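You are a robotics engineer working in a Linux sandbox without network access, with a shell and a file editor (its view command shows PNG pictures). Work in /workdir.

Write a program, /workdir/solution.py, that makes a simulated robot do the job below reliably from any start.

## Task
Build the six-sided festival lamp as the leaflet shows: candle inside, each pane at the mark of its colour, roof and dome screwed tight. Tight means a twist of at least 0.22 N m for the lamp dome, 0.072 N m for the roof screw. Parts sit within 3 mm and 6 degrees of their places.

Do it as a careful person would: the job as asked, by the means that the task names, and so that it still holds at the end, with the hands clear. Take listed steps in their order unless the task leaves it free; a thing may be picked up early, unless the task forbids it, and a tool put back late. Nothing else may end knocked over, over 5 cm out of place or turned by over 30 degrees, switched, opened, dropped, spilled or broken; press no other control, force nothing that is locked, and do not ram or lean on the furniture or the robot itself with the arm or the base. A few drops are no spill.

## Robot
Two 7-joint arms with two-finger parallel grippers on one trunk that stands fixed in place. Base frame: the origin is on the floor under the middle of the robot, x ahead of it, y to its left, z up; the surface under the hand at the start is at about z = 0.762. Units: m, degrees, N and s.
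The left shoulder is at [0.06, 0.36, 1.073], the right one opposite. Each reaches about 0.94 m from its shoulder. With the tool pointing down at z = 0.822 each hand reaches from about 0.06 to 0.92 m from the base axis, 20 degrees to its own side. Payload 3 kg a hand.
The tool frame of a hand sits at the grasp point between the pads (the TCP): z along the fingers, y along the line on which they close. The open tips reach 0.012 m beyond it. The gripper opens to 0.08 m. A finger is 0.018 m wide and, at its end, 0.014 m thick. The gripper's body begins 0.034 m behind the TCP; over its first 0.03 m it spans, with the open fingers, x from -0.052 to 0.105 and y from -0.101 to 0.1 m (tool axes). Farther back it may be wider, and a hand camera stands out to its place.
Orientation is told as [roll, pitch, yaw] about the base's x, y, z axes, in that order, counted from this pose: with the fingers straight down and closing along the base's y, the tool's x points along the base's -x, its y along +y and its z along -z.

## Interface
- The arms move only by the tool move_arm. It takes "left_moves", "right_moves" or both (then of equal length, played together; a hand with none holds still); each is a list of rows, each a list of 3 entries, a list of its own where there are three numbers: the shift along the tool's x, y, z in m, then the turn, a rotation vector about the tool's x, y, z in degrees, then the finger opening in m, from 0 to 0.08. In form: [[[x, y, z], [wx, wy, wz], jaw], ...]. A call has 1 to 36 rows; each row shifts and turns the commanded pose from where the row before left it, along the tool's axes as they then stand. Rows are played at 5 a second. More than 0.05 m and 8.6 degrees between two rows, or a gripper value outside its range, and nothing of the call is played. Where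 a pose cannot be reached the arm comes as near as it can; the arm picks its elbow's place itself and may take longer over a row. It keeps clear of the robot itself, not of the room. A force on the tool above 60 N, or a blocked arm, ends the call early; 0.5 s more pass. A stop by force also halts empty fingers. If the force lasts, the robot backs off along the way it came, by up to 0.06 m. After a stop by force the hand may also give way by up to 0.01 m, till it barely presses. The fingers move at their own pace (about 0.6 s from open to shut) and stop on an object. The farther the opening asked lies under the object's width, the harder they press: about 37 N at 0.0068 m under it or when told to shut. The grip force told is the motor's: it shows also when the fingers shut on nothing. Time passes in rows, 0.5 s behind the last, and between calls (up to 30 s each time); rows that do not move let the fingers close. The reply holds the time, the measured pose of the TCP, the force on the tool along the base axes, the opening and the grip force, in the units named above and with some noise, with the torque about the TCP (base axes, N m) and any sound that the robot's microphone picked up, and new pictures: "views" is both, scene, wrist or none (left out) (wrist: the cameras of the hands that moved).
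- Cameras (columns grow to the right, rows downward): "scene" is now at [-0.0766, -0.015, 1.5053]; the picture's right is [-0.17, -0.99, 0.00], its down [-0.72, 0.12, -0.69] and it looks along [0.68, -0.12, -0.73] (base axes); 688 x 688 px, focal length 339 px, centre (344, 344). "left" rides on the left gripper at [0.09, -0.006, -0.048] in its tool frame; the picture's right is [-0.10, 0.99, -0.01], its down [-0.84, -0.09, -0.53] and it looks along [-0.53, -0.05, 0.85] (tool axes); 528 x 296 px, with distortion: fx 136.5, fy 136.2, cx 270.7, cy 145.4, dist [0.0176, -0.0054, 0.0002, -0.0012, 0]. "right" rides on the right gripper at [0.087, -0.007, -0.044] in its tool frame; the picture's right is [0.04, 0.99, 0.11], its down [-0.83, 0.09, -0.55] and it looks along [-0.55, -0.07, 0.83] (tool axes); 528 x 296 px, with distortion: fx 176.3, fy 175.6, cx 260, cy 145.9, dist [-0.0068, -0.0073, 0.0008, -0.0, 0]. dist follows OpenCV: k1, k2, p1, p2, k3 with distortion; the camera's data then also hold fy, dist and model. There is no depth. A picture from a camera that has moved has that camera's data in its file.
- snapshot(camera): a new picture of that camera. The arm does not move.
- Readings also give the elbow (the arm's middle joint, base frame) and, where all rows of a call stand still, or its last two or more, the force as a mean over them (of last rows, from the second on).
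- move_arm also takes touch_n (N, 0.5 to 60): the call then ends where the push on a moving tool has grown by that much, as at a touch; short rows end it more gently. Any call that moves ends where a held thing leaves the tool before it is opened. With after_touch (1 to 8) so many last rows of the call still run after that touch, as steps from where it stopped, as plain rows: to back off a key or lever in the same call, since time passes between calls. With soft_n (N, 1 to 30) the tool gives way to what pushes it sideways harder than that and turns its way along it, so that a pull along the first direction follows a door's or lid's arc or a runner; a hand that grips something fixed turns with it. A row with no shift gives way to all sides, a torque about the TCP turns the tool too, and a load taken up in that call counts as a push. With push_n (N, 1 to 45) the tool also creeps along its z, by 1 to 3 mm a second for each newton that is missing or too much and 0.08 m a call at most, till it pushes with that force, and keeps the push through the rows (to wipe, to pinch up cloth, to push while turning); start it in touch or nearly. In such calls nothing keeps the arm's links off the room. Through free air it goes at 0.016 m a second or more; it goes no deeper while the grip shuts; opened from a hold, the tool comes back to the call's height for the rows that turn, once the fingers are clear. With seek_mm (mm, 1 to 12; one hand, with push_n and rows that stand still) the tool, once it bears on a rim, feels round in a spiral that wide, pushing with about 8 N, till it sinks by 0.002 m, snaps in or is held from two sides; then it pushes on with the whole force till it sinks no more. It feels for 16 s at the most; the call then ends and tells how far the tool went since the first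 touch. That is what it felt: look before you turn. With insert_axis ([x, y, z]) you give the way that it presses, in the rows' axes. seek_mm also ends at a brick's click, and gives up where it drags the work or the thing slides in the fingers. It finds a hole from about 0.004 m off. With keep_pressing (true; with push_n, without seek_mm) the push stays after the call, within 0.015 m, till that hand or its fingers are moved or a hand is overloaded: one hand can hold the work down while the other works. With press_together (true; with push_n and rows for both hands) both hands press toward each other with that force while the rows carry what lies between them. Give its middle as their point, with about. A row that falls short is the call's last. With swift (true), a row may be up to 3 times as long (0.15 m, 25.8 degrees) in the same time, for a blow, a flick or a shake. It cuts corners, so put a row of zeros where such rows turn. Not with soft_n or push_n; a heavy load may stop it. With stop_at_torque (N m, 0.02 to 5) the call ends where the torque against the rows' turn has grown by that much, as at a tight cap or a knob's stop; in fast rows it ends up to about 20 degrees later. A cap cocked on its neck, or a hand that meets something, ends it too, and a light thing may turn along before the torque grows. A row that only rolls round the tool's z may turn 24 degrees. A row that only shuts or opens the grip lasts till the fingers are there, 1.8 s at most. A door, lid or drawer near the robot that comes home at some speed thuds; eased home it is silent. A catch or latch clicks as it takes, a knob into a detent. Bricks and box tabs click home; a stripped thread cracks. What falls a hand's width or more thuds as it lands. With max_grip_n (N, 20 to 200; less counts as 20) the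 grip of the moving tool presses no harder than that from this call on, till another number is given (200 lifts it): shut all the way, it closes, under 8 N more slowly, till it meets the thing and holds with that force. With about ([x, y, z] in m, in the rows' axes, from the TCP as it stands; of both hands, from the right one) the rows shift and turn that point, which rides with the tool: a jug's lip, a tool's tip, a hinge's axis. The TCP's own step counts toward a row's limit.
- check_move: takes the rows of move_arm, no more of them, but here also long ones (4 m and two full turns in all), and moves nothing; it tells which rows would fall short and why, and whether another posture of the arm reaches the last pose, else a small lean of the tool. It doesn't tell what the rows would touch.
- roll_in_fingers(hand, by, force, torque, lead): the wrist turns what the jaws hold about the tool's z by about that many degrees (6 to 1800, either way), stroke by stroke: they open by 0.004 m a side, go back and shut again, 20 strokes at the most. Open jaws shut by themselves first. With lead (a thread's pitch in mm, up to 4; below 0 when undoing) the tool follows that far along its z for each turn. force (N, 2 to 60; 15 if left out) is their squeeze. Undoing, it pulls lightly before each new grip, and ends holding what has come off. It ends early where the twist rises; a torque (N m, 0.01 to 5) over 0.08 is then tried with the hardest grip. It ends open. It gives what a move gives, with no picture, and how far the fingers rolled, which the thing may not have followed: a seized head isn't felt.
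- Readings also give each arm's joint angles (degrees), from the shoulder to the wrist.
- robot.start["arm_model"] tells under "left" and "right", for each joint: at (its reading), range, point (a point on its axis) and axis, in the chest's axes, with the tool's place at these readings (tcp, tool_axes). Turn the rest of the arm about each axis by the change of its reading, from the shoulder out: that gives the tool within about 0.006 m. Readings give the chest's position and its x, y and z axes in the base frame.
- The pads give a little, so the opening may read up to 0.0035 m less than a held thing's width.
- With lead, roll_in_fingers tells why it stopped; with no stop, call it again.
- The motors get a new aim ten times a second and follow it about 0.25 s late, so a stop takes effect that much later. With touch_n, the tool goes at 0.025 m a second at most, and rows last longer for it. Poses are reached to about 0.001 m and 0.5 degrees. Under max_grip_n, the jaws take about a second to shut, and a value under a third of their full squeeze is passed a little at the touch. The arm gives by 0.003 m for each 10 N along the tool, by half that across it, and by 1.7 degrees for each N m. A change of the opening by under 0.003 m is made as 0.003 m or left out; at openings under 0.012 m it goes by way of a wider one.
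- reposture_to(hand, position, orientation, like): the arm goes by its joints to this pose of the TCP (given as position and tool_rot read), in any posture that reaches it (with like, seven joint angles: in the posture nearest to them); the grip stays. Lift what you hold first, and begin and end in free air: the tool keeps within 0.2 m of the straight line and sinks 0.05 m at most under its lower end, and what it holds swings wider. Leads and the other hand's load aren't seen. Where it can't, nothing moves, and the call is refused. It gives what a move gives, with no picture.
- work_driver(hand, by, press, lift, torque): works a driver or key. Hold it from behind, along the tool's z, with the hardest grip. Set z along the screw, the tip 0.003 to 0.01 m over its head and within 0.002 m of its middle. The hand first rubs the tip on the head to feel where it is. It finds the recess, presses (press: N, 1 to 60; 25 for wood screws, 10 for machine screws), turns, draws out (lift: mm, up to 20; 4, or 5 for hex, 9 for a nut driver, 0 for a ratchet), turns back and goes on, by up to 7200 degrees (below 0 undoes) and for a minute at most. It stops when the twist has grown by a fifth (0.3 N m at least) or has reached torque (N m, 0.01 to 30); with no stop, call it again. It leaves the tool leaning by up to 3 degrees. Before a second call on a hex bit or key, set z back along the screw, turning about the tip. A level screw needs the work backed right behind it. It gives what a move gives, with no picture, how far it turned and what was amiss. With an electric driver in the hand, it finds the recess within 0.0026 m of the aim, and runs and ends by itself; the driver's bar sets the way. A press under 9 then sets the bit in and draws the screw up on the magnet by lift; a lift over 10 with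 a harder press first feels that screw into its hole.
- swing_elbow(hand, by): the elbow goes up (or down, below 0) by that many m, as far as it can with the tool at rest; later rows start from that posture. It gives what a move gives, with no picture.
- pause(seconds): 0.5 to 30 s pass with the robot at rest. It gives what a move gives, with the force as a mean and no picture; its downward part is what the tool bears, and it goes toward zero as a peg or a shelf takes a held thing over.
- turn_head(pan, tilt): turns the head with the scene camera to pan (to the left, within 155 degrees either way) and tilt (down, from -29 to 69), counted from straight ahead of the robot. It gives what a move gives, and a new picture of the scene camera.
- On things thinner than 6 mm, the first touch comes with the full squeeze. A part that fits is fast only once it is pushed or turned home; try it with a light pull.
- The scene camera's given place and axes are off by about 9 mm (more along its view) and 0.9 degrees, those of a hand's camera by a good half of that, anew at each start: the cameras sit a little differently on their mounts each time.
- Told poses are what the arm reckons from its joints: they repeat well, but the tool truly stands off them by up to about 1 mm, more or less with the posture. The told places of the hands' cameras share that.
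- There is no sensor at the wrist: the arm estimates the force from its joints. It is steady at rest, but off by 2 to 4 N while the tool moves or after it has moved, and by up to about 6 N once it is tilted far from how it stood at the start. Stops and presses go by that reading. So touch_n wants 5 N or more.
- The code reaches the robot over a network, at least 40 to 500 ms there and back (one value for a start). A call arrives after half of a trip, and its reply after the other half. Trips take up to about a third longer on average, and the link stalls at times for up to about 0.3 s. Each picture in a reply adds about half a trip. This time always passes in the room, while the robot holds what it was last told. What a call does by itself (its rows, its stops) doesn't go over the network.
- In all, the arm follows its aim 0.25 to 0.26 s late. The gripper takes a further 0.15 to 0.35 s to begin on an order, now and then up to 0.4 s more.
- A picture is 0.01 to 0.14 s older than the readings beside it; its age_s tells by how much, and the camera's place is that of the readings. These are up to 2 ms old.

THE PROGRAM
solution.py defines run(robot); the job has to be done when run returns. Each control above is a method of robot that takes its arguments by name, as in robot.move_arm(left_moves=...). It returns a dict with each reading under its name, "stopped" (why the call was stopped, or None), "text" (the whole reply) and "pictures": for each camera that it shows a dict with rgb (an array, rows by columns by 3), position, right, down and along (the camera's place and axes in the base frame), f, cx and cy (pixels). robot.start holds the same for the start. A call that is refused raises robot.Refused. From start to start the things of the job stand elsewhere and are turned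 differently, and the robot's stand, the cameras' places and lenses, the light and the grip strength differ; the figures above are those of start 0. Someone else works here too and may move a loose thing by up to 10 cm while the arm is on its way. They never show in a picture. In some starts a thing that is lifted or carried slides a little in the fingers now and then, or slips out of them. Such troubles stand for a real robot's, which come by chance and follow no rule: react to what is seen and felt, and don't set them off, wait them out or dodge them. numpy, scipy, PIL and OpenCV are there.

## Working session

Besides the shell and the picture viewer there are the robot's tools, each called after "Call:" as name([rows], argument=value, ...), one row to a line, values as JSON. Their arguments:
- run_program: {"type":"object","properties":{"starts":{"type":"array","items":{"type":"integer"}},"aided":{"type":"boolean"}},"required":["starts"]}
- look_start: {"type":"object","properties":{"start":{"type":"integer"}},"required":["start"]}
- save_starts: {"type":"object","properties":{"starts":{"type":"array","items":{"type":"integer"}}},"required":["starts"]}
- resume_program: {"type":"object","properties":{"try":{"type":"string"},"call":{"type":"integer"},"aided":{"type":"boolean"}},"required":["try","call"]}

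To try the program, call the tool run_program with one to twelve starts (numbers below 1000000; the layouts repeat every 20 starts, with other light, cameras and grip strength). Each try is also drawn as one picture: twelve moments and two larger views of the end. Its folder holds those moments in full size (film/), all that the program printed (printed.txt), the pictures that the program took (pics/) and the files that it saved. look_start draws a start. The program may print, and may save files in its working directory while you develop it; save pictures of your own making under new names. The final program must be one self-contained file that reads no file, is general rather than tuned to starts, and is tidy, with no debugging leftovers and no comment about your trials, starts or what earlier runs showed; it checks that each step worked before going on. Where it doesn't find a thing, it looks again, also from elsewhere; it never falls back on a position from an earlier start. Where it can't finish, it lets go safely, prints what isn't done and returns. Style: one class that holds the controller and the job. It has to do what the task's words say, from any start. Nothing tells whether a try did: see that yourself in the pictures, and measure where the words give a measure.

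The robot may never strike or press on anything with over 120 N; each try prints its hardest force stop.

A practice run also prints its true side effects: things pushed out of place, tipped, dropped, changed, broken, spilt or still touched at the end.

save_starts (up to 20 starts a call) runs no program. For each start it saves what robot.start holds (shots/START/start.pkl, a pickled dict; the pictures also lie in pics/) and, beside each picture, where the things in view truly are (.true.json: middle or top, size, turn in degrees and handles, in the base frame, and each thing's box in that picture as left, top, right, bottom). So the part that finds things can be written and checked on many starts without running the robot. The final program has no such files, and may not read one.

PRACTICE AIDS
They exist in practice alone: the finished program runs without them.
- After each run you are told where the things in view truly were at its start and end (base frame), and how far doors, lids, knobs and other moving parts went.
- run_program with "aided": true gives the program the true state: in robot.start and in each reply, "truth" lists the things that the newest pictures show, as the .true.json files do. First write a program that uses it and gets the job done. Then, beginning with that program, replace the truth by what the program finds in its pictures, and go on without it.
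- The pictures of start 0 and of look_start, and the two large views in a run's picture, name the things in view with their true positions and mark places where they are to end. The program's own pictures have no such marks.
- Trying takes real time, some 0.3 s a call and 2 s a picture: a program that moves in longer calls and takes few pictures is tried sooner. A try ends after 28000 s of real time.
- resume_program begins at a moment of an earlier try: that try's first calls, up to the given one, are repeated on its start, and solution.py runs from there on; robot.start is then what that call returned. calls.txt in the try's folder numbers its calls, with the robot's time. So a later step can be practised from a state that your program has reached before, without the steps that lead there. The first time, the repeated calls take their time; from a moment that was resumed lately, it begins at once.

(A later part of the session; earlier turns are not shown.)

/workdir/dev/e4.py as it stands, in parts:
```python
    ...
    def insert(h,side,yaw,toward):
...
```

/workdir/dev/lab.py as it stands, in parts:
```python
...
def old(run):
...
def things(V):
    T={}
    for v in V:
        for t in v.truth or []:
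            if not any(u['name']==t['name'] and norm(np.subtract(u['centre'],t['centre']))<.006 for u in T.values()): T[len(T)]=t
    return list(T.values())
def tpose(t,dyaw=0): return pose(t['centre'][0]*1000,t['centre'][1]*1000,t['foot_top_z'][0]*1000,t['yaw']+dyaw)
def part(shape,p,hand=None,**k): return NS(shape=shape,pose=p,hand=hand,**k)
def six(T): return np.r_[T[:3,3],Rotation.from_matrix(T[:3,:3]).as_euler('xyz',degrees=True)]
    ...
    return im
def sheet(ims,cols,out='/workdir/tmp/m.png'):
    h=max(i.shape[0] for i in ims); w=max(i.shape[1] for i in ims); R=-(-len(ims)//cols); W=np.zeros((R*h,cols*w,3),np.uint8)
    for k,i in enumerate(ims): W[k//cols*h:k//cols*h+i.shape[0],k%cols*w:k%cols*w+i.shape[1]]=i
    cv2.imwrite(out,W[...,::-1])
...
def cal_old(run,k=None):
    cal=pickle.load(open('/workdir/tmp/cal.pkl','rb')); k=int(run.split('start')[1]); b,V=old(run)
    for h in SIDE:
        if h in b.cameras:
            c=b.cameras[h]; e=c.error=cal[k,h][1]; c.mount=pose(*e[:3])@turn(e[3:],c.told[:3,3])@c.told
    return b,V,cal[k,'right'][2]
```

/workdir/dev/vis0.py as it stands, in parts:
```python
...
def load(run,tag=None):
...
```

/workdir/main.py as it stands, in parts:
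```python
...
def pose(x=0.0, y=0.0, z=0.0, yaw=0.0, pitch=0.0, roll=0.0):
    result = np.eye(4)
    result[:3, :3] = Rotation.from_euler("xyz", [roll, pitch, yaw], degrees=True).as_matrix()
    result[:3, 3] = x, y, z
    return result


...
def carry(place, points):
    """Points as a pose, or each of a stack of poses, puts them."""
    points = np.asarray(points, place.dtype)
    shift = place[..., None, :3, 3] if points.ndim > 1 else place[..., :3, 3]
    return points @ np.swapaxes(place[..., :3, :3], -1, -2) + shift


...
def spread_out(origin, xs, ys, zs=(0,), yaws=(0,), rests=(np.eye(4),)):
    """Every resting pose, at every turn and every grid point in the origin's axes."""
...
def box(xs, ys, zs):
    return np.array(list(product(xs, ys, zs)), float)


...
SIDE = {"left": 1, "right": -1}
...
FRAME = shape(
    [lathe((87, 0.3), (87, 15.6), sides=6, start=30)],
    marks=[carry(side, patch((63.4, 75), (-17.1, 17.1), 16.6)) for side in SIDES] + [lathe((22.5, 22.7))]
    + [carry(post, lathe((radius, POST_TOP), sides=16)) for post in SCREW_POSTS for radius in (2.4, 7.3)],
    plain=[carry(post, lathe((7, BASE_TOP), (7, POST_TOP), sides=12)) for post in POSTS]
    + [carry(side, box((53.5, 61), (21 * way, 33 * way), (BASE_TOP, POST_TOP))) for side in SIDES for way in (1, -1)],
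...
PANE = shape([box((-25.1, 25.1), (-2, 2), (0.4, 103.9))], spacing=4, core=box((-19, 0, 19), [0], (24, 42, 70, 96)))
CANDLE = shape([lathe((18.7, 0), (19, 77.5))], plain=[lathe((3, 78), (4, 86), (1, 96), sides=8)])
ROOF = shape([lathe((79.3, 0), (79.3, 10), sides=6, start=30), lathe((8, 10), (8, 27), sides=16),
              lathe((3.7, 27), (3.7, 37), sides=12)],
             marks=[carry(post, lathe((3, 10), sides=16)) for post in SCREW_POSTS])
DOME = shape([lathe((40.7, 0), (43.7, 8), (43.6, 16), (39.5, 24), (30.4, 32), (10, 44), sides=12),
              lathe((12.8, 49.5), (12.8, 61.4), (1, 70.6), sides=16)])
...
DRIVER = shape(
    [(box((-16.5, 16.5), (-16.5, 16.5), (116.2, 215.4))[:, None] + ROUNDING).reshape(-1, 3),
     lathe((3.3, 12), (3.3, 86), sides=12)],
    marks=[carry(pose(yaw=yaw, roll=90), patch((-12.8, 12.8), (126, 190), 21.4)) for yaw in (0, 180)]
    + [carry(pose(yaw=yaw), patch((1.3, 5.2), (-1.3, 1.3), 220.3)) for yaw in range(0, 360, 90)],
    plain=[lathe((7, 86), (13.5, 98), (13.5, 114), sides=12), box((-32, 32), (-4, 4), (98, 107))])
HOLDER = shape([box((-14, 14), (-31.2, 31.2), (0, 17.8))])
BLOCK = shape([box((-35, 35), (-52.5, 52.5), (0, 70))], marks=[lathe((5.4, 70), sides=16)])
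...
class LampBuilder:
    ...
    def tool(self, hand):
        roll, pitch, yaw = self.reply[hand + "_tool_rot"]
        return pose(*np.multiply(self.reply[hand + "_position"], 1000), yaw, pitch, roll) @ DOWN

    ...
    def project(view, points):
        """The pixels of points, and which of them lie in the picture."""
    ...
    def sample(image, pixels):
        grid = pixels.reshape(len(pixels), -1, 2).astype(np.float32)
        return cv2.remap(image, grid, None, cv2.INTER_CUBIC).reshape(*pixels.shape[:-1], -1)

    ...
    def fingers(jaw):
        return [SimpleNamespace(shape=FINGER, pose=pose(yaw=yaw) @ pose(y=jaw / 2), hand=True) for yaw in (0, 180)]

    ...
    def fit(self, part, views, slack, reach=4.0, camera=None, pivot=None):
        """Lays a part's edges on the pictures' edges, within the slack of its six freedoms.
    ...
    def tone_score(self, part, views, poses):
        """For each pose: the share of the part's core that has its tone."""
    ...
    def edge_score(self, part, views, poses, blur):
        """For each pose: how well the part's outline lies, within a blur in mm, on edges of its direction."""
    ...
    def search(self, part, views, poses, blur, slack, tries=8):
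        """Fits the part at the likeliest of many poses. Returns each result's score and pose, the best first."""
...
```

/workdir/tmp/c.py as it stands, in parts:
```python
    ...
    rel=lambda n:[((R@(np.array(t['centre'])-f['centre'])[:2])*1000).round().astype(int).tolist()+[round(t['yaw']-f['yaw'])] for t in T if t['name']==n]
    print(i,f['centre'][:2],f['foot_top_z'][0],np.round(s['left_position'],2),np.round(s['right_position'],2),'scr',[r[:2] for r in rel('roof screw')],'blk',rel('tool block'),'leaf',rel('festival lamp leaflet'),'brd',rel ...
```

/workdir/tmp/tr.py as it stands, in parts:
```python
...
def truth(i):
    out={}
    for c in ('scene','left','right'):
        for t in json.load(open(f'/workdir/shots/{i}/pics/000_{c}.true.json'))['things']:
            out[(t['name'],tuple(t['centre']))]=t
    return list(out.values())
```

```bash
cd /workdir && cat dev/base.py dev/e4.py dev/e14.py
```

```text
import numpy as np, pickle, time, cv2
from scipy.spatial.transform import Rotation as Rot
np.set_printoptions(precision=4,suppress=True,linewidth=200)
R0=np.diag([-1.,1.,-1.])
def rz(a): return Rot.from_euler('z',a,degrees=True).as_matrix()
def ry(a): return Rot.from_euler('y',a,degrees=True).as_matrix()
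def rx(a): return Rot.from_euler('x',a,degrees=True).as_matrix()
def down(yaw=0,pitch=0,roll=0): return rz(yaw)@ry(pitch)@rx(roll)@R0
class B:
    def __init__(s,robot):
        s.r=robot; s.last=robot.start; s.jaw={h:min(0.08,max(0,robot.start[h+'_grip_width'])) for h in('left','right')}
        for h in s.jaw:
            if robot.start[h+'_finger_force']>5: s.jaw[h]=0.0
        s.shots=[]; s.T={}; s.mount={}
        s.note(robot.start,'start')
    def note(s,rep,tag=''):
        s.last=rep
        for c,p in (rep.get('pictures') or {}).items():
            d=dict(p); d['cam']=c; d['tag']=tag; d['t']=rep.get('t'); d['truth']=rep.get('truth')
            if c!='scene':
                d['P'],d['R']=s.pose(c); d['jaw']=rep[c+'_grip_width']; d['q']=rep[c+'_joint angles']
                s.mount[c]=(d['R'].T@(p['position']-d['P']), d['R'].T@np.array([p['right'],p['down'],p['along']]).T)
            s.shots.append(d)
        if rep.get('truth'): s.truth=rep['truth']
        return rep
    def find(s,name): return [t for t in s.truth if t['name'].startswith(name)]
    def pose(s,h):
        return np.array(s.last[h+'_position']), Rot.from_euler('xyz',s.last[h+'_tool_rot'],degrees=True).as_matrix()@R0
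    def rows(s,h,way,step=0.045,turn=8.0):
        p,R=s.pose(h); rows=[]
        for q,Q in way:
            q=np.array(q,float); Q=R if Q is None else Q
            w=Rot.from_matrix(R.T@Q).as_rotvec(degrees=True)
            n=int(max(1,np.ceil(np.linalg.norm(q-p)/step),np.ceil(np.linalg.norm(w)/turn)))
            for i in range(n):
                rows.append([(R.T@(q-p)/n).tolist(),(w/n).tolist(),s.jaw[h]])
                R=R@Rot.from_rotvec(w/n,degrees=True).as_matrix()
            p=q
        return rows
    def play(s,h,rows,tag='',**k):
        v=k.pop('views',None)
        for i in range(0,len(rows),36):
            kk=dict(k)
            if v and i+36>=len(rows): kk['views']=v
            rep=s.note(s.r.move_arm(**{h+'_moves':rows[i:i+36]},**kk),tag)
            if rep['stopped']: break
        return rep
    def still(s,h,n=1): return [[[0,0,0],[0,0,0],s.jaw[h]]]*n
    def go(s,h,p,R=None,step=0.045,turn=8.0,hold=0,**k):
        return s.play(h,s.rows(h,[(p,R)],step,turn)+s.still(h,hold),**k)
    def rel(s,h,d,**k):
        return s.go(h,s.pose(h)[0]+d,None,**k)
    def grip(s,h,w,n=1,**k):
        s.jaw[h]=w
        return s.play(h,s.still(h,n),**k)
    def say(s,h,tag=''):
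        l=s.last
        snd=[x for x in l['text'].split('\n') if not x.startswith(('t:','left_','right_','chest','head','pictures','right joints','left joints'))]
        print(f"{tag} t={l['t']} p={l[h+'_position']} r={l[h+'_tool_rot']} F={l[h+'_contact_force']} M={l[h+'_ft_torque']} w={l[h+'_grip_width']} g={l[h+'_finger_force']}".replace(', ',' '),' | '.join(snd).replace("the force on the tool changed by as much as was asked; the commanded pose now lies on the row's line, as far along as the tool got",'TOUCH'))
    def look(s,h,target,dist,yaw=0,pitch=0,roll=0,tag='',via=None):
        R=down(yaw,pitch,roll); t,M=s.mount[h]
        p=np.array(target)-dist*(R@M[:,2])-R@t
        way=[(p,R)]
        if via:
            p0,_=s.pose(h); way=[([*p0[:2],max(via,p0[2])],None),([*p[:2],max(via,p[2])],R)]+way
        s.play(h,s.rows(h,way)+s.still(h,1),tag=tag,views='wrist'); s.say(h,tag+f' want {p}')
    def save(s,name='shots.pkl'):
        pickle.dump(s.shots,open(name,'wb'))
    def fine(s,h,p,R,n=3,**k):
        for i in range(n):
            P,Q=s.pose(h)
            if np.linalg.norm(P-p)<0.0004 and Rot.from_matrix(Q.T@R).magnitude()<np.radians(.15): break
            s.go(h,p,R,**k)
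    def over(s,h,p,R,z,**k):
        p0,_=s.pose(h)
        return s.play(h,s.rows(h,[([*p0[:2],max(z,p0[2])],None),([*p[:2],max(z,p[2])],R),(p,R)]),**k)
    def pic(s,h,tag): return s.play(h,s.still(h),tag=tag,views='wrist')
    def tell(s,name):
        print('     truth',' '.join(f"{t['name'][:22]}{t['centre']} y{t.get('yaw',t.get('now'))} t{t.get('tilt')} {t.get('foot_top_z')};".replace(', ',' ') for t in s.truth if any(n in t['name'] for n in name.split(','))))
def run(robot):
    b=B(robot); T=list(b.truth)
    F=np.array([.4945,-.0707,.790]); fy=-2.05; z0=F[2]; Z=lambda p,z:np.r_[p[:2],z0+z]
    def insert(h,side,yaw,toward):
        s=F+rz(side+fy)@[.05716,0,0]; R=down(yaw+fy); e=rz(side+fy)@[0,toward,0]
        ax=np.cross([0,0,1],e)
        def pose(off,depth,th):
            Q=Rot.from_rotvec(ax*th,degrees=True).as_matrix()
            corner=Z(s,.122-depth)+e*(.0255+off)
            return corner+Q@(-e*.0255+[0,0,.094]),Q@R
        def corner(tag):
            P,Q=b.pose(h); c=P+Q@R.T@(e*.0255-[0,0,.094])-Z(s,.122); b.say(h,f'{tag} off={1000*(c@e)-25.5:.1f} n={1000*(c@ax):.1f} d={-1000*c[2]:.1f}'); return c@e-.0255
        b.go(h,*pose(-.0025,-.005,7)); b.fine(h,*pose(-.0025,-.005,7)); corner('tilted')
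        b.go(h,*pose(-.0025,.003,7),step=.003,touch_n=6); corner('corner in')
        b.go(h,*pose(.0015,.003,7),step=.001,touch_n=6); corner('leaning')
        P,Q=b.pose(h); b.go(h,P-[0,0,.0055],step=.001,touch_n=8); off=corner('both in')
        b.play(h,b.rows(h,[pose(off,.0085,t) for t in (5,3,1,0)]),touch_n=8,views='wrist'); corner('righted'); b.tell('yellow,frame')
        b.play(h,b.rows(h,[pose(off+.0005,.02,0)],step=.002),touch_n=8); off=corner('past ledge')-.0003
        b.go(h,*pose(off,.098,0),step=.005,touch_n=8); b.say(h,'down')
        b.go(h,*pose(off,.11,0),step=.002,touch_n=8); b.say(h,'home')
        assert b.pose(h)[0][2]<z0+.113
        b.grip(h,0.022); b.go(h,Z(s,.17),views='wrist',tag='pane_in'); b.tell('yellow,frame')
    try:
        h='left'
        b.grip(h,0.0,max_grip_n=200); insert(h,120,30,1)
        R=down(-12); c=np.array([.404,.225])
        b.over(h,Z(c,.135),R,z0+.16); b.fine(h,Z(c,.125),R); b.go(h,Z(c,.094),R,step=.01); b.grip(h,0.0)
        b.over(h,Z(F+rz(300)@[.057,0,0],.235),down(30),z0+.235)
        insert(h,300,30,1)
        b.over(h,[0.45,0.4,z0+0.3],down(0),z0+.25)
        h='right'; b.jaw[h]=.04
        c=np.array([.3747,-.3694]); ry_=145.3; R=down(ry_-90)
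        b.over(h,Z(c,.08),R,z0+.27,views='wrist',tag='roof'); b.say(h,'over roof'); b.fine(h,Z(c,.06),R); b.go(h,Z(c,.0245),R,step=.005,touch_n=8); b.say(h,'at roof')
        b.grip(h,0.0,max_grip_n=200,views='wrist',tag='roof_held'); b.say(h,'gripped'); b.tell('lamp roof')
        b.go(h,Z(c,.17),step=.02,views='wrist',tag='roof_held'); b.say(h,'lifted'); b.tell('lamp roof')
        R=down(fy)
        b.go(h,Z(F,.17),R,step=.03); b.fine(h,Z(F,.155),R); b.pic(h,'roof_held'); b.say(h,'over frame'); b.tell('lamp roof,frame')
        b.go(h,Z(F,.13),R,step=.0015,touch_n=8,views='wrist'); b.say(h,'roof down'); b.tell('lamp roof,frame')
        b.grip(h,.04); b.go(h,Z(F,.22),views='wrist',tag='roof_on');  b.tell('lamp roof,frame')
        b.go(h,Z(F,.2),down(90),views='wrist',tag='roof_on')
        b.go(h,Z(F,.17),down(90),views='wrist',tag='roof_on')
    finally: b.save()
def run(robot):
    b=B(robot); T=list(b.truth)
    g=lambda n:[t for t in T if t['name']==n][0]
    F=np.array(g('lamp frame')['centre']); z0=g('lamp frame')['foot_top_z'][0]; fy=g('lamp frame')['yaw']+90; F[2]=z0
    W=lambda *p:F+rz(fy)@np.array(p)/1000
    b.say=lambda h,tag='':('out of reach' in b.last['text'] or b.last['stopped']) and print(h,tag,b.last['text'][-200:])
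    try:
        for h,s in(('left',1),('right',-1)): b.over(h,W(-50,s*360,320),down(0),z0+.32); b.say(h)
        for h,s in(('left',1),('right',-1)):
            b.look(h,W(-20,s*220,40),.33,fy,tag='survey')
            for yaw,pitch,roll,jaw in((0,20,0,80),(0,-20,0,60),(60,0,0,40),(-60,0,0,20),(-120,0,0,60),(-175,0,0,80)):
                b.jaw[h]=jaw/1000; b.look(h,W(0,0,60),.25,fy+s*yaw,pitch,roll,tag='frame')
            b.look(h,W(-20,s*220,40),.33,fy-s*170,tag='survey',via=z0+.27)
            b.look(h,W(-20,s*220,40),.33,fy-s*90,tag='survey')
            b.over(h,W(-50,s*360,320),down(-s*60),z0+.32); b.say(h)
        if abs(F[0]-.494)<.001:
            r=robot.check_move(right_moves=[[[0,0,.1],[0,0,200],.08],[[0,.9,0],[0,0,0],.08]]); print({k:v for k,v in r.items()})
            r=robot.check_move(right_moves=[[[0,0,.01],[0,0,20],.08]]); print({k:v for k,v in r.items()})
    finally: b.save()
```

View /workdir/start0/pics/000_scene.png

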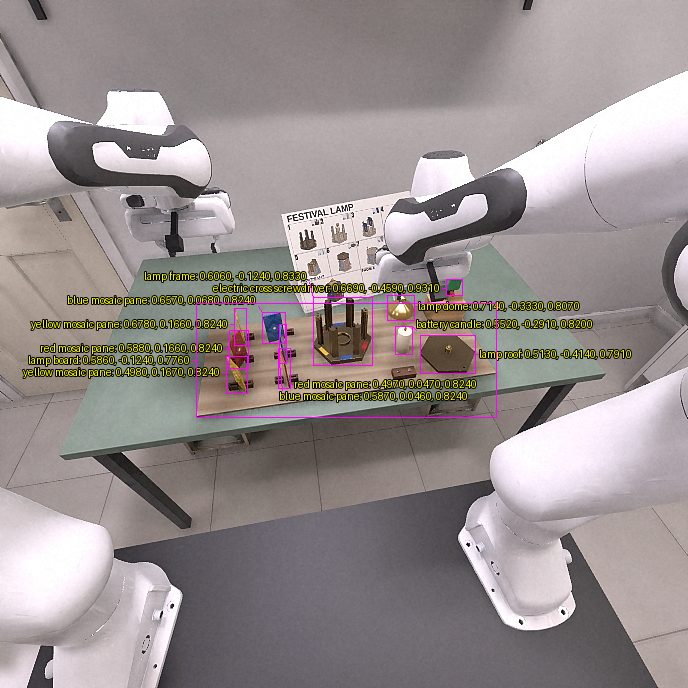

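```bash
cd /workdir && cat tmp/tr.py && cat > dev/t11.py <<'EOF'
from lab import *
sys.path.insert(0,'/workdir/tmp'); from tr import truth
for i in range(20):
    T=truth(i)+truth(i+100); U=[]
    for t in T:
        if not any(u['name']==t['name'] and norm(np.subtract(u['centre'],t['centre'])[:2])<.006 for u in U): U.append(t)
    tf=tpose([t for t in U if t['name']=='lamp frame'][0],90)
    s=f'{i} F{tf[0,3]:.0f},{tf[1,3]:.0f} '
    for t in sorted(U,key=lambda t:t['name'].split()[-1]):
        if t['name'] in('lamp frame','lamp board') or 'leaflet' in t['name']: continue
        x=six(inv(tf)@tpose(t)); n=t['name'].split()[-1][:4]
        if 'driver' in t['name'].split()[-1]: n='drv'
        s+=f"{n if n!='pane' else t['name'][0]}({x[0]:.0f},{x[1]:.0f}"+(f",{x[5]%180:.0f}" if n in('pane','drv','bloc','hold') else '')+') '
    print(s)
EOF
cd dev && python t11.py
```

```text
import json,pickle,numpy as np
def truth(i):
    out={}
    for c in ('scene','left','right'):
        for t in json.load(open(f'/workdir/shots/{i}/pics/000_{c}.true.json'))['things']:
            out[(t['name'],tuple(t['centre']))]=t
    return list(out.values())Traceback (most recent call last):
  File "/workdir/dev/t11.py", line 11, in <module>
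    x=six(inv(tf)@tpose(t)); n=t['name'].split()[-1][:4]
                  ~~~~~^^^
  File "/workdir/dev/lab.py", line 22, in tpose
    def tpose(t,dyaw=0): return pose(t['centre'][0]*1000,t['centre'][1]*1000,t['foot_top_z'][0]*1000,t['yaw']+dyaw)
                                                                             ~^^^^^^^^^^^^^^
KeyError: 'foot_top_z'
```

```bash
cd /workdir/dev && cat > t12.py <<'EOF'
from lab import *
ims=[]
for k in (6,17):
    b,V,F=cal_old(f'025_start{k}')
    ims+=[v.rgb for v in V if v.tag=='survey']
sheet(ims,3)
EOF
python t12.py
```

```text
(no output)
```

View /workdir/tmp/m.png

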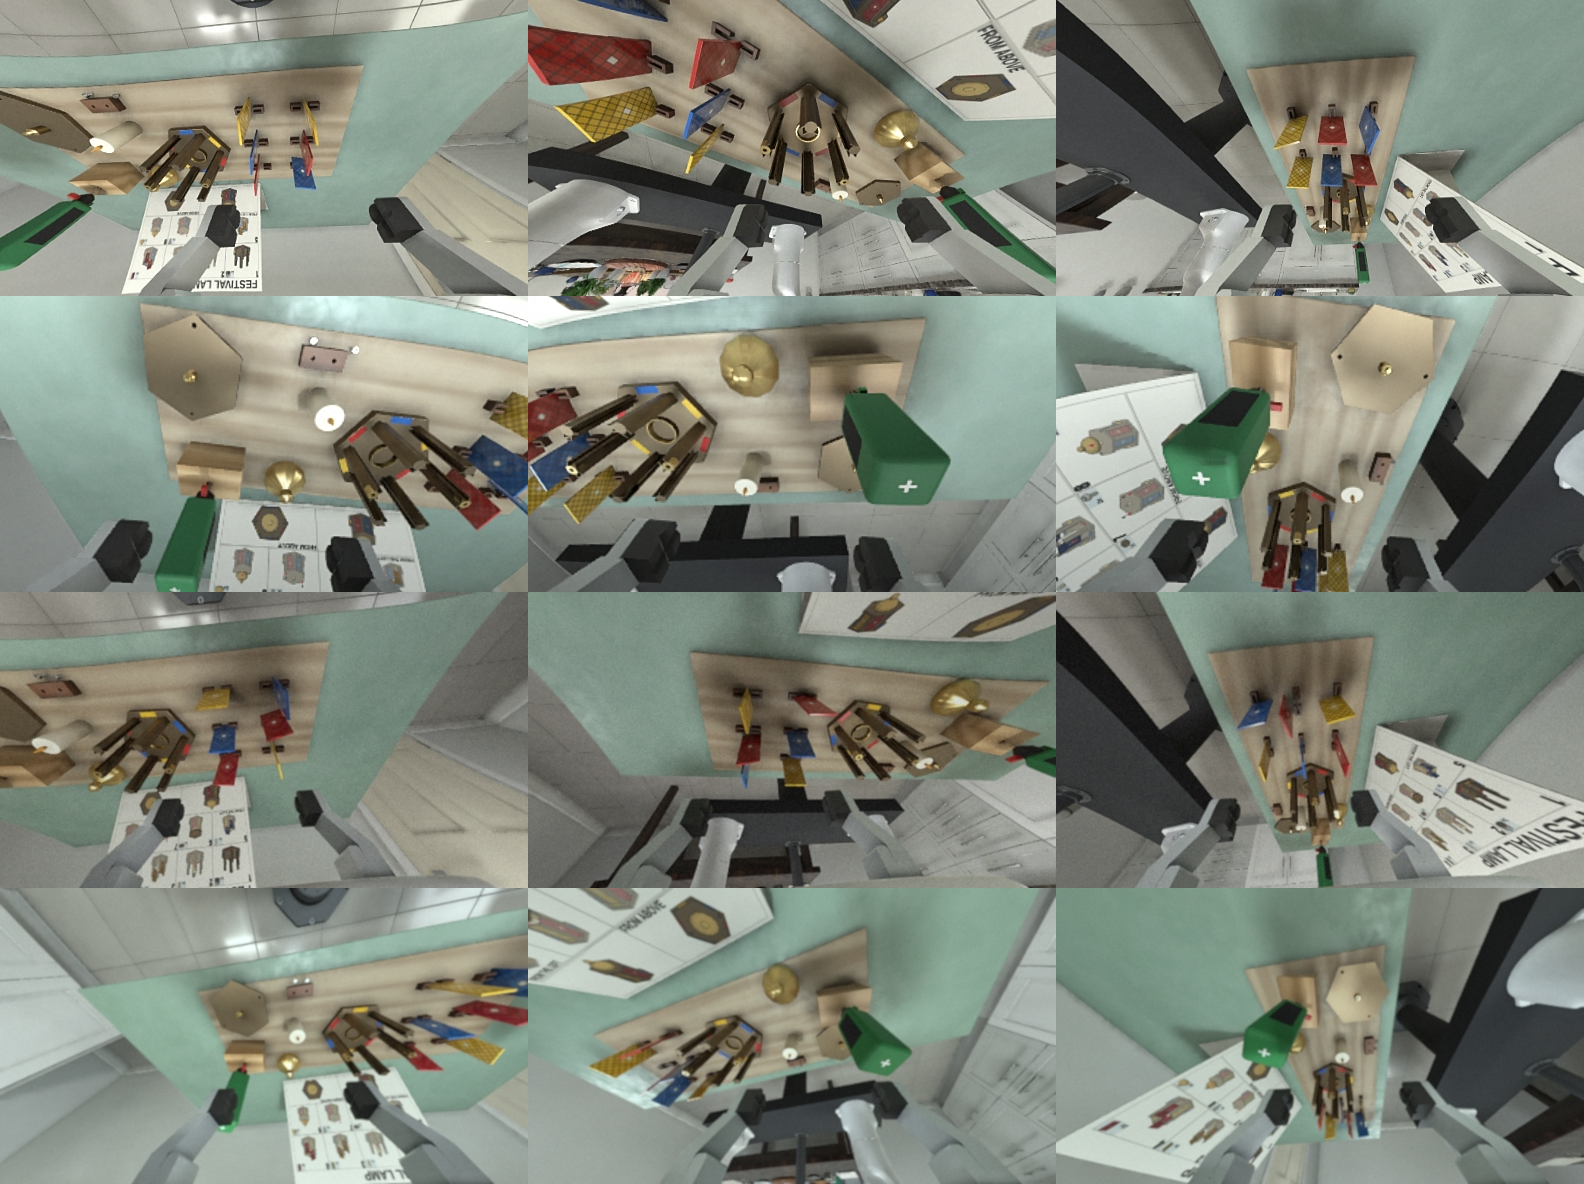

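```bash
cd /workdir/dev && sed -i "s/        if t\['name'\] in('lamp frame','lamp board')/        if 'foot_top_z' not in t or t['name'] in('lamp frame','lamp board')/" t11.py && python t11.py; python - <<'EOF'
import sys; sys.path.insert(0,'/workdir/tmp')
from tr import truth
print(sorted({t['name'] for i in range(20) for t in truth(i)}))
EOF
```

```text
0 F606,-124 bloc(64,-335,90) cand(-54,-167) dome(108,-209) b(51,192,101) r(-109,171,12) y(72,290,11) b(-19,170,175) r(-18,290,153) y(-108,291,34) roof(-93,-290) scre(-145,-129) scre(-145,-159) drv(63,-335,90) 
1 F654,-52 bloc(68,-334,90) cand(-62,-149) dome(80,-191) b(68,291,179) y(-137,176,79) r(-14,175,178) b(69,171,147) y(-98,288,163) r(-22,291,90) roof(-89,-301) drv(67,-335,90) 
2 F496,-85 bloc(64,-335,90) cand(-90,-166) dome(52,-173) r(-39,175,1) b(46,296,176) y(-92,161,90) r(63,169,14) b(-110,290,33) y(-39,292,101) roof(-96,-275) drv(63,-335,90) 
3 F599,-68 bloc(65,-334,90) cand(-65,-140) dome(90,-170) y(-41,169,18) r(53,299,78) b(-2,278,74) y(-104,290,5) r(84,169,4) b(-110,171,150) roof(-95,-276) scre(-145,-129) scre(-145,-159) drv(63,-335,90) 
4 F503,-127 bloc(67,-335,90) cand(-45,-144) dome(115,-217) b(68,290,147) r(-134,287,89) y(-42,186,105) b(-111,169,27) r(-27,290,173) y(69,170,152) roof(-100,-254) scre(-144,-131) drv(65,-335,90) 
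5 F489,-59 bloc(65,-335,90) cand(-32,-113) dome(68,-173) y(52,301,148) r(-94,292,179) b(-127,185,104) y(-36,278,35) r(-45,171,175) b(55,183,92) roof(-86,-293) scre(-144,-129) scre(-144,-159) drv(64,-335,90) 
6 F630,-153 bloc(62,-303,89) cand(-85,-139) dome(90,-165) b(52,279,76) r(-18,283,174) y(-109,163,172) b(-29,165,170) r(50,160,172) y(-97,286,14) roof(-101,-338) drv(60,-300,88) 
7 F570,-185 bloc(63,-335,90) cand(-85,-158) dome(76,-215) y(-18,290,20) r(-108,170,158) b(85,290,85) y(-11,175,5) r(-119,270,93) b(52,184,88) roof(-113,-306) scre(-175,-127) drv(64,-337,90) 
8 F534,-122 bloc(62,-336,90) cand(-100,-182) dome(102,-190) r(-35,295,156) b(-109,171,154) y(62,176,156) r(-132,294,85) b(-39,166,24) y(55,273,86) roof(-89,-296) scre(-164,-120) drv(64,-335,90) 
9 F548,-199 bloc(65,-336,90) cand(-94,-148) dome(38,-213) y(58,287,178) b(-112,289,30) r(-38,190,98) y(69,170,35) b(-21,289,168) r(-111,169,156) roof(-111,-321) scre(-145,-131) scre(-144,-161) drv(64,-336,90) 
10 F629,-3 bloc(63,-335,90) cand(-72,-168) dome(33,-204) y(-14,294,11) b(71,170,177) r(55,293,168) y(-7,168,169) b(-109,171,170) r(-99,290,14) roof(-78,-276) scre(-146,-129) scre(-146,-159) drv(62,-336,90) 
11 F648,-101 bloc(64,-335,90) cand(-54,-181) dome(70,-160) b(83,152,88) r(-109,170,178) y(-46,172,130) b(-41,290,165) r(66,292,172) y(-138,287,0) roof(-108,-277) scre(-164,-133) drv(65,-335,90) 
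12 F534,-31 bloc(61,-303,90) cand(-111,-196) dome(91,-200) r(-35,281,88) b(73,282,90) y(-109,163,5) r(51,158,6) b(-18,162,90) y(-94,276,163) roof(-115,-317) drv(64,-301,90) 
13 F510,-22 bloc(62,-335,90) cand(-92,-151) dome(96,-213) y(-5,297,18) b(-109,170,26) r(-98,296,13) y(-19,170,162) b(71,169,28) r(89,280,163) roof(-147,-292) scre(-146,-129) scre(-146,-160) drv(61,-336,90) 
14 F494,-71 bloc(66,-335,90) cand(-87,-134) dome(46,-220) r(70,171,172) b(70,290,19) y(-6,169,1) r(-110,170,17) b(-20,289,169) y(-100,293,170) roof(-109,-302) scre(-145,-130) scre(-144,-160) drv(65,-336,90) 
15 F477,31 bloc(63,-335,90) cand(-70,-140) dome(78,-202) b(71,290,11) r(-38,170,88) y(-110,170,27) b(-93,288,167) r(43,177,145) y(-19,291,161) roof(-135,-320) scre(-146,-159) scre(-159,-111) drv(62,-336,90) 
16 F564,30 bloc(66,-335,90) cand(-77,-173) dome(28,-169) y(-9,176,16) b(64,173,0) r(-22,290,11) y(-112,289,146) b(82,292,12) r(-111,169,16) roof(-92,-308) drv(65,-335,90) 
17 F597,-54 bloc(45,-320,85) cand(-38,-172) dome(116,-192) y(-114,160,94) r(-53,276,109) b(-112,282,13) y(41,288,16) r(69,166,94) b(-25,167,94) roof(-85,-314) scre(-149,-142) scre(-152,-168) drv(42,-320,59) 
18 F587,-15 bloc(59,-312,89) cand(-93,-174) dome(70,-183) y(74,280,33) r(-123,140,107) b(-32,274,87) y(54,166,99) r(-18,160,7) b(-91,281,81) roof(-116,-286) scre(-166,-124) drv(61,-310,89) 
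19 F609,-38 bloc(64,-335,90) cand(-70,-183) dome(72,-226) r(-108,290,29) b(71,170,154) y(-109,171,170) r(55,302,137) b(-43,172,175) y(-1,278,85) roof(-99,-309) scre(-146,-129) scre(-146,-159) drv(63,-336,90) 
['battery candle', 'blue mosaic pane', 'electric cross screwdriver', 'electric cross screwdriver shaft', 'festival lamp leaflet', 'lamp board', 'lamp dome', 'lamp frame', 'lamp roof', 'red mosaic pane', 'roof screw', 'tool block', 'way bar (green end pushed in: it drives in; red: o', 'yellow mosaic pane']
```

```bash
cd /workdir/dev && cat > t13.py <<'EOF'
from lab import *
cal=pickle.load(open('/workdir/tmp/cal.pkl','rb'))
for k in (1,6,7,9,10,14,15,17):
    b,V=old(f'025_start{k}')
    for h in SIDE:
        W=[v for v in V if v.name==h and v.tag=='frame']; t=time.time()
        shifts=spread_out(np.eye(4),*[np.arange(-20,21,2.)]*3); sc=0
        for v in W[:3]:
            for f in b.fingers(v.jaw):
                f.tone='dark'; P=(v.tool@shifts@f.pose).astype(np.float32)
                sc=sc+b.edge_score(f,[v],P,.7)+.3*b.tone_score(f,[v],P)
        d=-shifts[sc.argmax(),:3,3]; print(k,h[0],d-cal[k,h][1][:3],f'{sc.max()/6:.2f} {time.time()-t:.1f}',end=' | ')
    print()
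sys.path.insert(0,'/workdir/tmp'); from tr import truth
for i in range(20):
    T=truth(i); tf=tpose([t for t in T if t['name']=='lamp frame'][0],90)
    for t in T:
        if 'leaflet' in t['name']: print(i,six(inv(tf)@tpose(t)).round()[[0,1,2,5]],t['size'] if i<3 else '',t.get('tilt',''),end=';'); L=t
print(L)
EOF
python t13.py
```

```text
1 l [ 1.07 -0.88 -0.5 ] 0.65 0.3 | 1 r [-1.49 -0.04 -0.65] 0.71 0.3 | 
6 l [-0.17 -1.04 -2.02] 0.57 0.3 | 6 r [-0.01  0.77 -0.96] 0.58 0.3 | 
7 l [ 1.69  0.05 -0.54] 0.71 0.3 | 7 r [-0.82  0.2  -0.91] 0.68 0.3 | 
9 l [ 2.46 -1.4  -1.64] 0.60 0.3 | 9 r [ 1.84  1.86 -1.6 ] 0.66 0.3 | 
10 l [ 2.1   0.64 -1.47] 0.67 0.3 | 10 r [ 1.38  0.12 -1.57] 0.67 0.3 | 
14 l [ 0.73  0.91 -2.14] 0.67 0.3 | 14 r [0.62 0.02 0.35] 0.65 0.3 | 
15 l [ 0.11  1.3  -1.02] 0.63 0.3 | 15 r [ 1.54  1.18 -1.26] 0.62 0.3 | 
17 l [-0.98 -0.95 -0.59] 0.64 0.3 | 17 r [-0.03 -0.07 -0.14] 0.74 0.3 | 
2 [304.  16. -10. -90.] [0.423, 0.194, 0.28] 0;4 [302.  75. -10. -83.]  0;7 [293.  71. -10. -85.]  0;12 [297. -81. -10. -87.]  0;13 [302. -25. -10. -93.]  0;15 [277.  94. -10. -89.]  0;16 [279. -58. -10. -92.]  0;{'name': 'festival lamp leaflet', 'centre': [0.845, -0.018, 0.925], 'size': [0.423, 0.194, 0.281], 'yaw': -90.0, 'tilt': 0, 'foot_top_z': [0.784, 1.065], 'box': [215, 160, 389, 292]}
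```

```bash
cd /workdir
cd dev && cat > t14.py <<'EOF'
from lab import *
cal=pickle.load(open('/workdir/tmp/cal.pkl','rb')); rng=np.random.default_rng(0)
for k in (1,6,7,9,10,14,15,17):
    b,V=old(f'025_start{k}'); T=things(V); tf=tpose([t for t in T if t['name']=='lamp frame'][0],90)
    for h in SIDE:
      A=[v for v in V if v.name==h and v.tag=='frame']; S=[v for v in V if v.name==h and v.tag=='survey']; c=b.cameras[h]
      for W in (A[2:5],A[:1]+A[2:5]):
        t=time.time(); e=c.error=np.r_[cal[k,h][1][:3]+rng.normal(0,1.5,3),0,0,0]; c.mount=pose(*e[:3])@c.told
        f=part(FRAME,None,tone='dark'); b.parts=[f]
        R=b.search(f,W,spread_out(tf@pose(*rng.uniform(-25,25,3),rng.uniform(-4,4)),*[np.arange(-40,41,4)]*3,(-8,-4,0,4,8)),3,[9,9,9,.1,.1,5],tries=2); f.pose=R[0][1]
        s=b.fit(f,W,[20,20,20,.1,.1,5],reach=3,camera=c)
        s=b.fit(f,W+S,[20,20,20,.1,.1,5],reach=2,camera=c)
        print(k,h[0],f'{R[0][0]:.2f} {s:.2f}',(six(f.pose)-six(tf))[[0,1,2,5]].round(1),(c.error-cal[k,h][1]).round(1)[:3],f'{time.time()-t:.1f}',end=' | ')
      print()
EOF
python t14.py
```

```text
1 l 0.66 0.70 [0.7 0.2 1.1 0.3] [-0.   0.   0.1] 0.7 | 1 l 0.62 0.71 [0.7 0.1 0.8 0.3] [-0.  0.  0.] 0.8 | 
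1 r 0.77 0.74 [-0.1 -0.2 -0.2  0.2] [0. 0. 0.] 0.7 | 1 r 0.51 0.74 [ 0.1 -0.1 -0.5  0.2] [0. 0. 0.] 0.7 | 
6 l 0.66 0.77 [-0.6 -0.4  0.2 -0.4] [-0.   0.1 -0. ] 0.7 | 6 l 0.61 0.78 [-0.6 -0.5  0.1 -0.4] [ 0.  0. -0.] 0.9 | 
6 r 0.69 0.86 [-0.3 -0.2  0.4 -0.5] [ 0.1  0.  -0. ] 0.7 | 6 r 0.67 0.86 [-0.3 -0.2  0.2 -0.5] [ 0.1  0.  -0. ] 0.8 | 
7 l 0.66 0.74 [ 0.5 -0.5  1.4 -0.4] [ 0.2 -0.1 -0.1] 0.7 | 7 l 0.59 0.74 [ 0.5 -0.5  1.2 -0.4] [ 0.2 -0.1 -0.1] 0.8 | 
7 r 0.66 0.79 [ 0.2 -0.9  0.3 -0.6] [ 0.1  0.1 -0. ] 0.7 | 7 r 0.79 0.79 [ 0.1 -0.9  0.3 -0.6] [ 0.1  0.  -0. ] 0.8 | 
9 l 0.81 0.79 [-0.8 -0.8  0.4  0.2] [-0.  0.  0.] 0.7 | 9 l 0.65 0.79 [-0.6 -0.9 -0.   0.3] [ 0.   0.  -0.1] 0.8 | 
9 r 0.43 0.83 [ 0.5 -0.2  0.4  0.2] [ 0.1  0.  -0. ] 0.7 | 9 r 0.63 0.83 [ 0.4 -0.2  0.3  0.2] [ 0.1  0.  -0.1] 0.7 | 
10 l 0.85 0.79 [ 0.2 -0.   0.2 -0.4] [0.  0.1 0.1] 0.8 | 10 l 0.70 0.80 [ 0.3  0.  -0.1 -0.3] [-0. -0.  0.] 0.8 | 
10 r 0.62 0.78 [ 0.4  0.2  0.7 -0.3] [-0. -0.  0.] 0.7 | 10 r 0.65 0.77 [ 0.5  0.2  0.6 -0.4] [ 0.  0. -0.] 0.7 | 
14 l 0.74 0.79 [ 0.3  0.4 -0.3  0.3] [ 0.1  0.  -0.1] 0.7 | 14 l 0.44 0.80 [ 0.3  0.2 -0.4  0.2] [ 0.1  0.  -0.1] 0.7 | 
14 r 0.58 0.82 [ 0.6  0.5  0.1 -0. ] [ 0.  0. -0.] 0.7 | 14 r 0.43 0.82 [ 0.7  0.5 -0.1 -0.1] [ 0.  0. -0.] 0.7 | 
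15 l 0.45 0.87 [-0.9 -0.   0.3 -0.3] [0.1 0.  0. ] 0.7 | 15 l 0.77 0.87 [-0.8 -0.1 -0.  -0.2] [ 0. -0. -0.] 0.9 | 
15 r 0.57 0.79 [-1.2  1.5  0.5 -0.2] [ 0. -0.  0.] 0.7 | 15 r 0.57 0.79 [-1.1  1.4  0.3 -0.3] [ 0.  0. -0.] 0.8 | 
17 l 0.52 0.78 [-0.4 -0.4 -0.1 -0.2] [ 0.1 -0.  -0.1] 0.7 | 17 l 0.49 0.78 [-0.2 -0.5 -0.3 -0.2] [ 0.1 -0.1 -0.1] 0.8 | 
17 r 0.68 0.69 [ 0.1  0.2  0.  -0.3] [ 0.1 -0.1  0.2] 0.6 | 17 r 0.68 0.69 [ 0.3  0.2 -0.4 -0.3] [ 0.  -0.   0.1] 0.7 | 
```

```bash
cd /workdir/dev && cat > t15.py <<'EOF'
from lab import *
UP=[8,8,.7,.1,.1,10]
KIT={'candle':(CANDLE,'pale',4,[0],UP),'roof':(ROOF,'wood',6,range(0,180,6),UP),'dome':(DOME,'brass',5,[0,15],UP),'screwdriver':(DRIVER,'green',5,range(0,180,15),[8,8,1,1.5,1.5,10]),
 'block':(BLOCK,'wood',5,range(0,180,10),UP),'holder':(HOLDER,'russet',4,range(0,180,15),UP),**{c:(PANE,c,4,range(0,180,10),[6,6,1,2,3,10]) for c in('red','yellow','blue')}}
for k in (1,6,7,9,10,14,15,17):
    b,V,F=cal_old(f'025_start{k}'); T=things(V); b.parts=[part(FRAME,F)]
    for h in SIDE:
        W=[v for v in V if v.name==h and v.tag=='frame']
        g=np.median(np.vstack([b.sample(v.image,b.project(v,carry(v.tool,box([9],[v.jaw/2+11.5,-v.jaw/2-11.5],(-2,1,4))))[0]) for v in W]),0); b.cameras[h].white=g/g.mean()
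    print(k,end=' ')
    for n,(S,tone,step,yaws,slack) in KIT.items():
        h='left' if S is PANE else 'right'; W=[v for v in V if v.name==h and v.tag=='survey']; p=part(S,None,tone=tone); t=time.time()
        R=b.search(p,W,spread_out(F,np.arange(-200,160,step),SIDE[h]*np.arange(90,420,step),[6*(S is DRIVER)],yaws),step*.6,slack,tries=6)
        tt=[tpose(t) for t in T if (t['name'].endswith(n) or t['name'].startswith(n))] or [F@pose(-144,-144.5)]
        d=[min(norm((r[1]-x)[:2,3]) for x in tt) for r in R]; good=[next(((r[0],norm((r[1]-x)[:2,3])) for r in R if norm((r[1]-x)[:2,3])<15),(0,99)) for x in tt]
        print(n[:3],*[f'{s:.2f}/{e:.1f}' for s,e in good],f'x{max([r[0] for r,e in zip(R,d) if e>15]+[0]):.2f}',f'{time.time()-t:.0f}s',end='|')
    print()
EOF
python t15.py
```

```text
1 can 0.84/0.6 x0.28 0s|roo 0.73/1.5 0.00/99.0 0.00/99.0 x0.24 1s|dom 0.58/1.7 x0.28 0s|scr 0.68/1.0 x0.29 0s|blo 0.74/1.6 x0.28 1s|hol 0.73/1.0 x0.41 0s|red 0.59/1.5 0.54/2.0 x0.00 1s|yel 0.74/1.1 0.62/0.6 x0.00 0s|blu 0.53/1.1 0.65/1.0 x0.00 0s|
6 can 0.77/1.0 x0.27 0s|roo 0.61/1.1 0.00/99.0 0.00/99.0 x0.18 1s|dom 0.59/0.4 x0.00 0s|scr 0.75/4.0 x0.26 0s|blo 0.75/0.8 x0.35 1s|hol 0.77/7.4 x0.50 0s|red 0.72/0.7 0.74/0.8 x0.46 1s|yel 0.81/0.8 0.74/0.6 x0.00 0s|blu 0.80/0.8 0.81/0.1 x0.00 0s|
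7 can 0.79/0.7 x0.34 0s|roo 0.72/0.7 0.00/99.0 0.00/99.0 x0.26 1s|dom 0.61/0.3 x0.22 0s|scr 0.63/3.2 x0.30 0s|blo 0.74/1.0 x0.29 1s|hol 0.67/1.1 x0.28 0s|red 0.69/0.8 0.72/1.0 x0.45 1s|yel 0.74/2.7 0.75/1.5 x0.00 0s|blu 0.77/1.5 0.71/1.1 x0.00 0s|
9 can 0.78/1.2 x0.26 0s|roo 0.78/1.1 0.00/99.0 0.00/99.0 x0.20 1s|dom 0.69/1.0 x0.00 0s|scr 0.67/2.0 x0.29 0s|blo 0.78/0.9 x0.30 1s|hol 0.76/1.1 x0.36 0s|red 0.73/1.2 0.66/0.8 x0.00 1s|yel 0.74/1.2 0.84/0.7 x0.39 0s|blu 0.75/0.7 0.66/0.1 x0.47 0s|
10 can 0.85/0.7 x0.33 0s|roo 0.69/0.5 0.00/99.0 0.00/99.0 x0.26 1s|dom 0.65/0.2 x0.00 0s|scr 0.64/1.7 x0.25 0s|blo 0.72/0.5 x0.39 1s|hol 0.74/1.1 x0.00 0s|red 0.67/1.2 0.71/0.9 x0.55 1s|yel 0.75/1.2 0.74/0.6 x0.00 0s|blu 0.83/0.9 0.69/0.9 x0.00 0s|
14 can 0.84/0.5 x0.26 0s|roo 0.77/0.5 0.00/99.0 0.00/99.0 x0.17 1s|dom 0.66/1.1 x0.21 0s|scr 0.57/0.9 x0.24 0s|blo 0.74/0.6 x0.31 1s|hol 0.80/0.9 x0.39 0s|red 0.72/0.9 0.77/1.1 x0.34 1s|yel 0.65/0.6 0.77/0.2 x0.00 0s|blu 0.75/0.7 0.63/2.5 x0.34 0s|
15 can 0.74/0.8 x0.34 0s|roo 0.81/0.9 0.00/99.0 0.00/99.0 x0.00 1s|dom 0.57/1.8 x0.00 0s|scr 0.69/2.8 x0.23 0s|blo 0.67/1.4 x0.34 1s|hol 0.80/1.0 x0.38 0s|red 0.80/1.0 0.72/0.6 x0.00 1s|yel 0.75/0.3 0.78/0.8 x0.00 0s|blu 0.78/0.6 0.81/0.6 x0.00 1s|
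17 can 0.83/1.1 x0.35 0s|roo 0.59/0.6 0.00/99.0 0.00/99.0 x0.22 1s|dom 0.49/0.6 x0.00 0s|scr 0.61/3.0 x0.24 0s|blo 0.60/0.6 x0.31 1s|hol 0.00/99.0 x0.60 0s|red 0.72/0.9 0.58/5.0 x0.42 1s|yel 0.66/0.4 0.76/1.1 x0.00 0s|blu 0.60/0.4 0.63/4.1 x0.00 0s|
```

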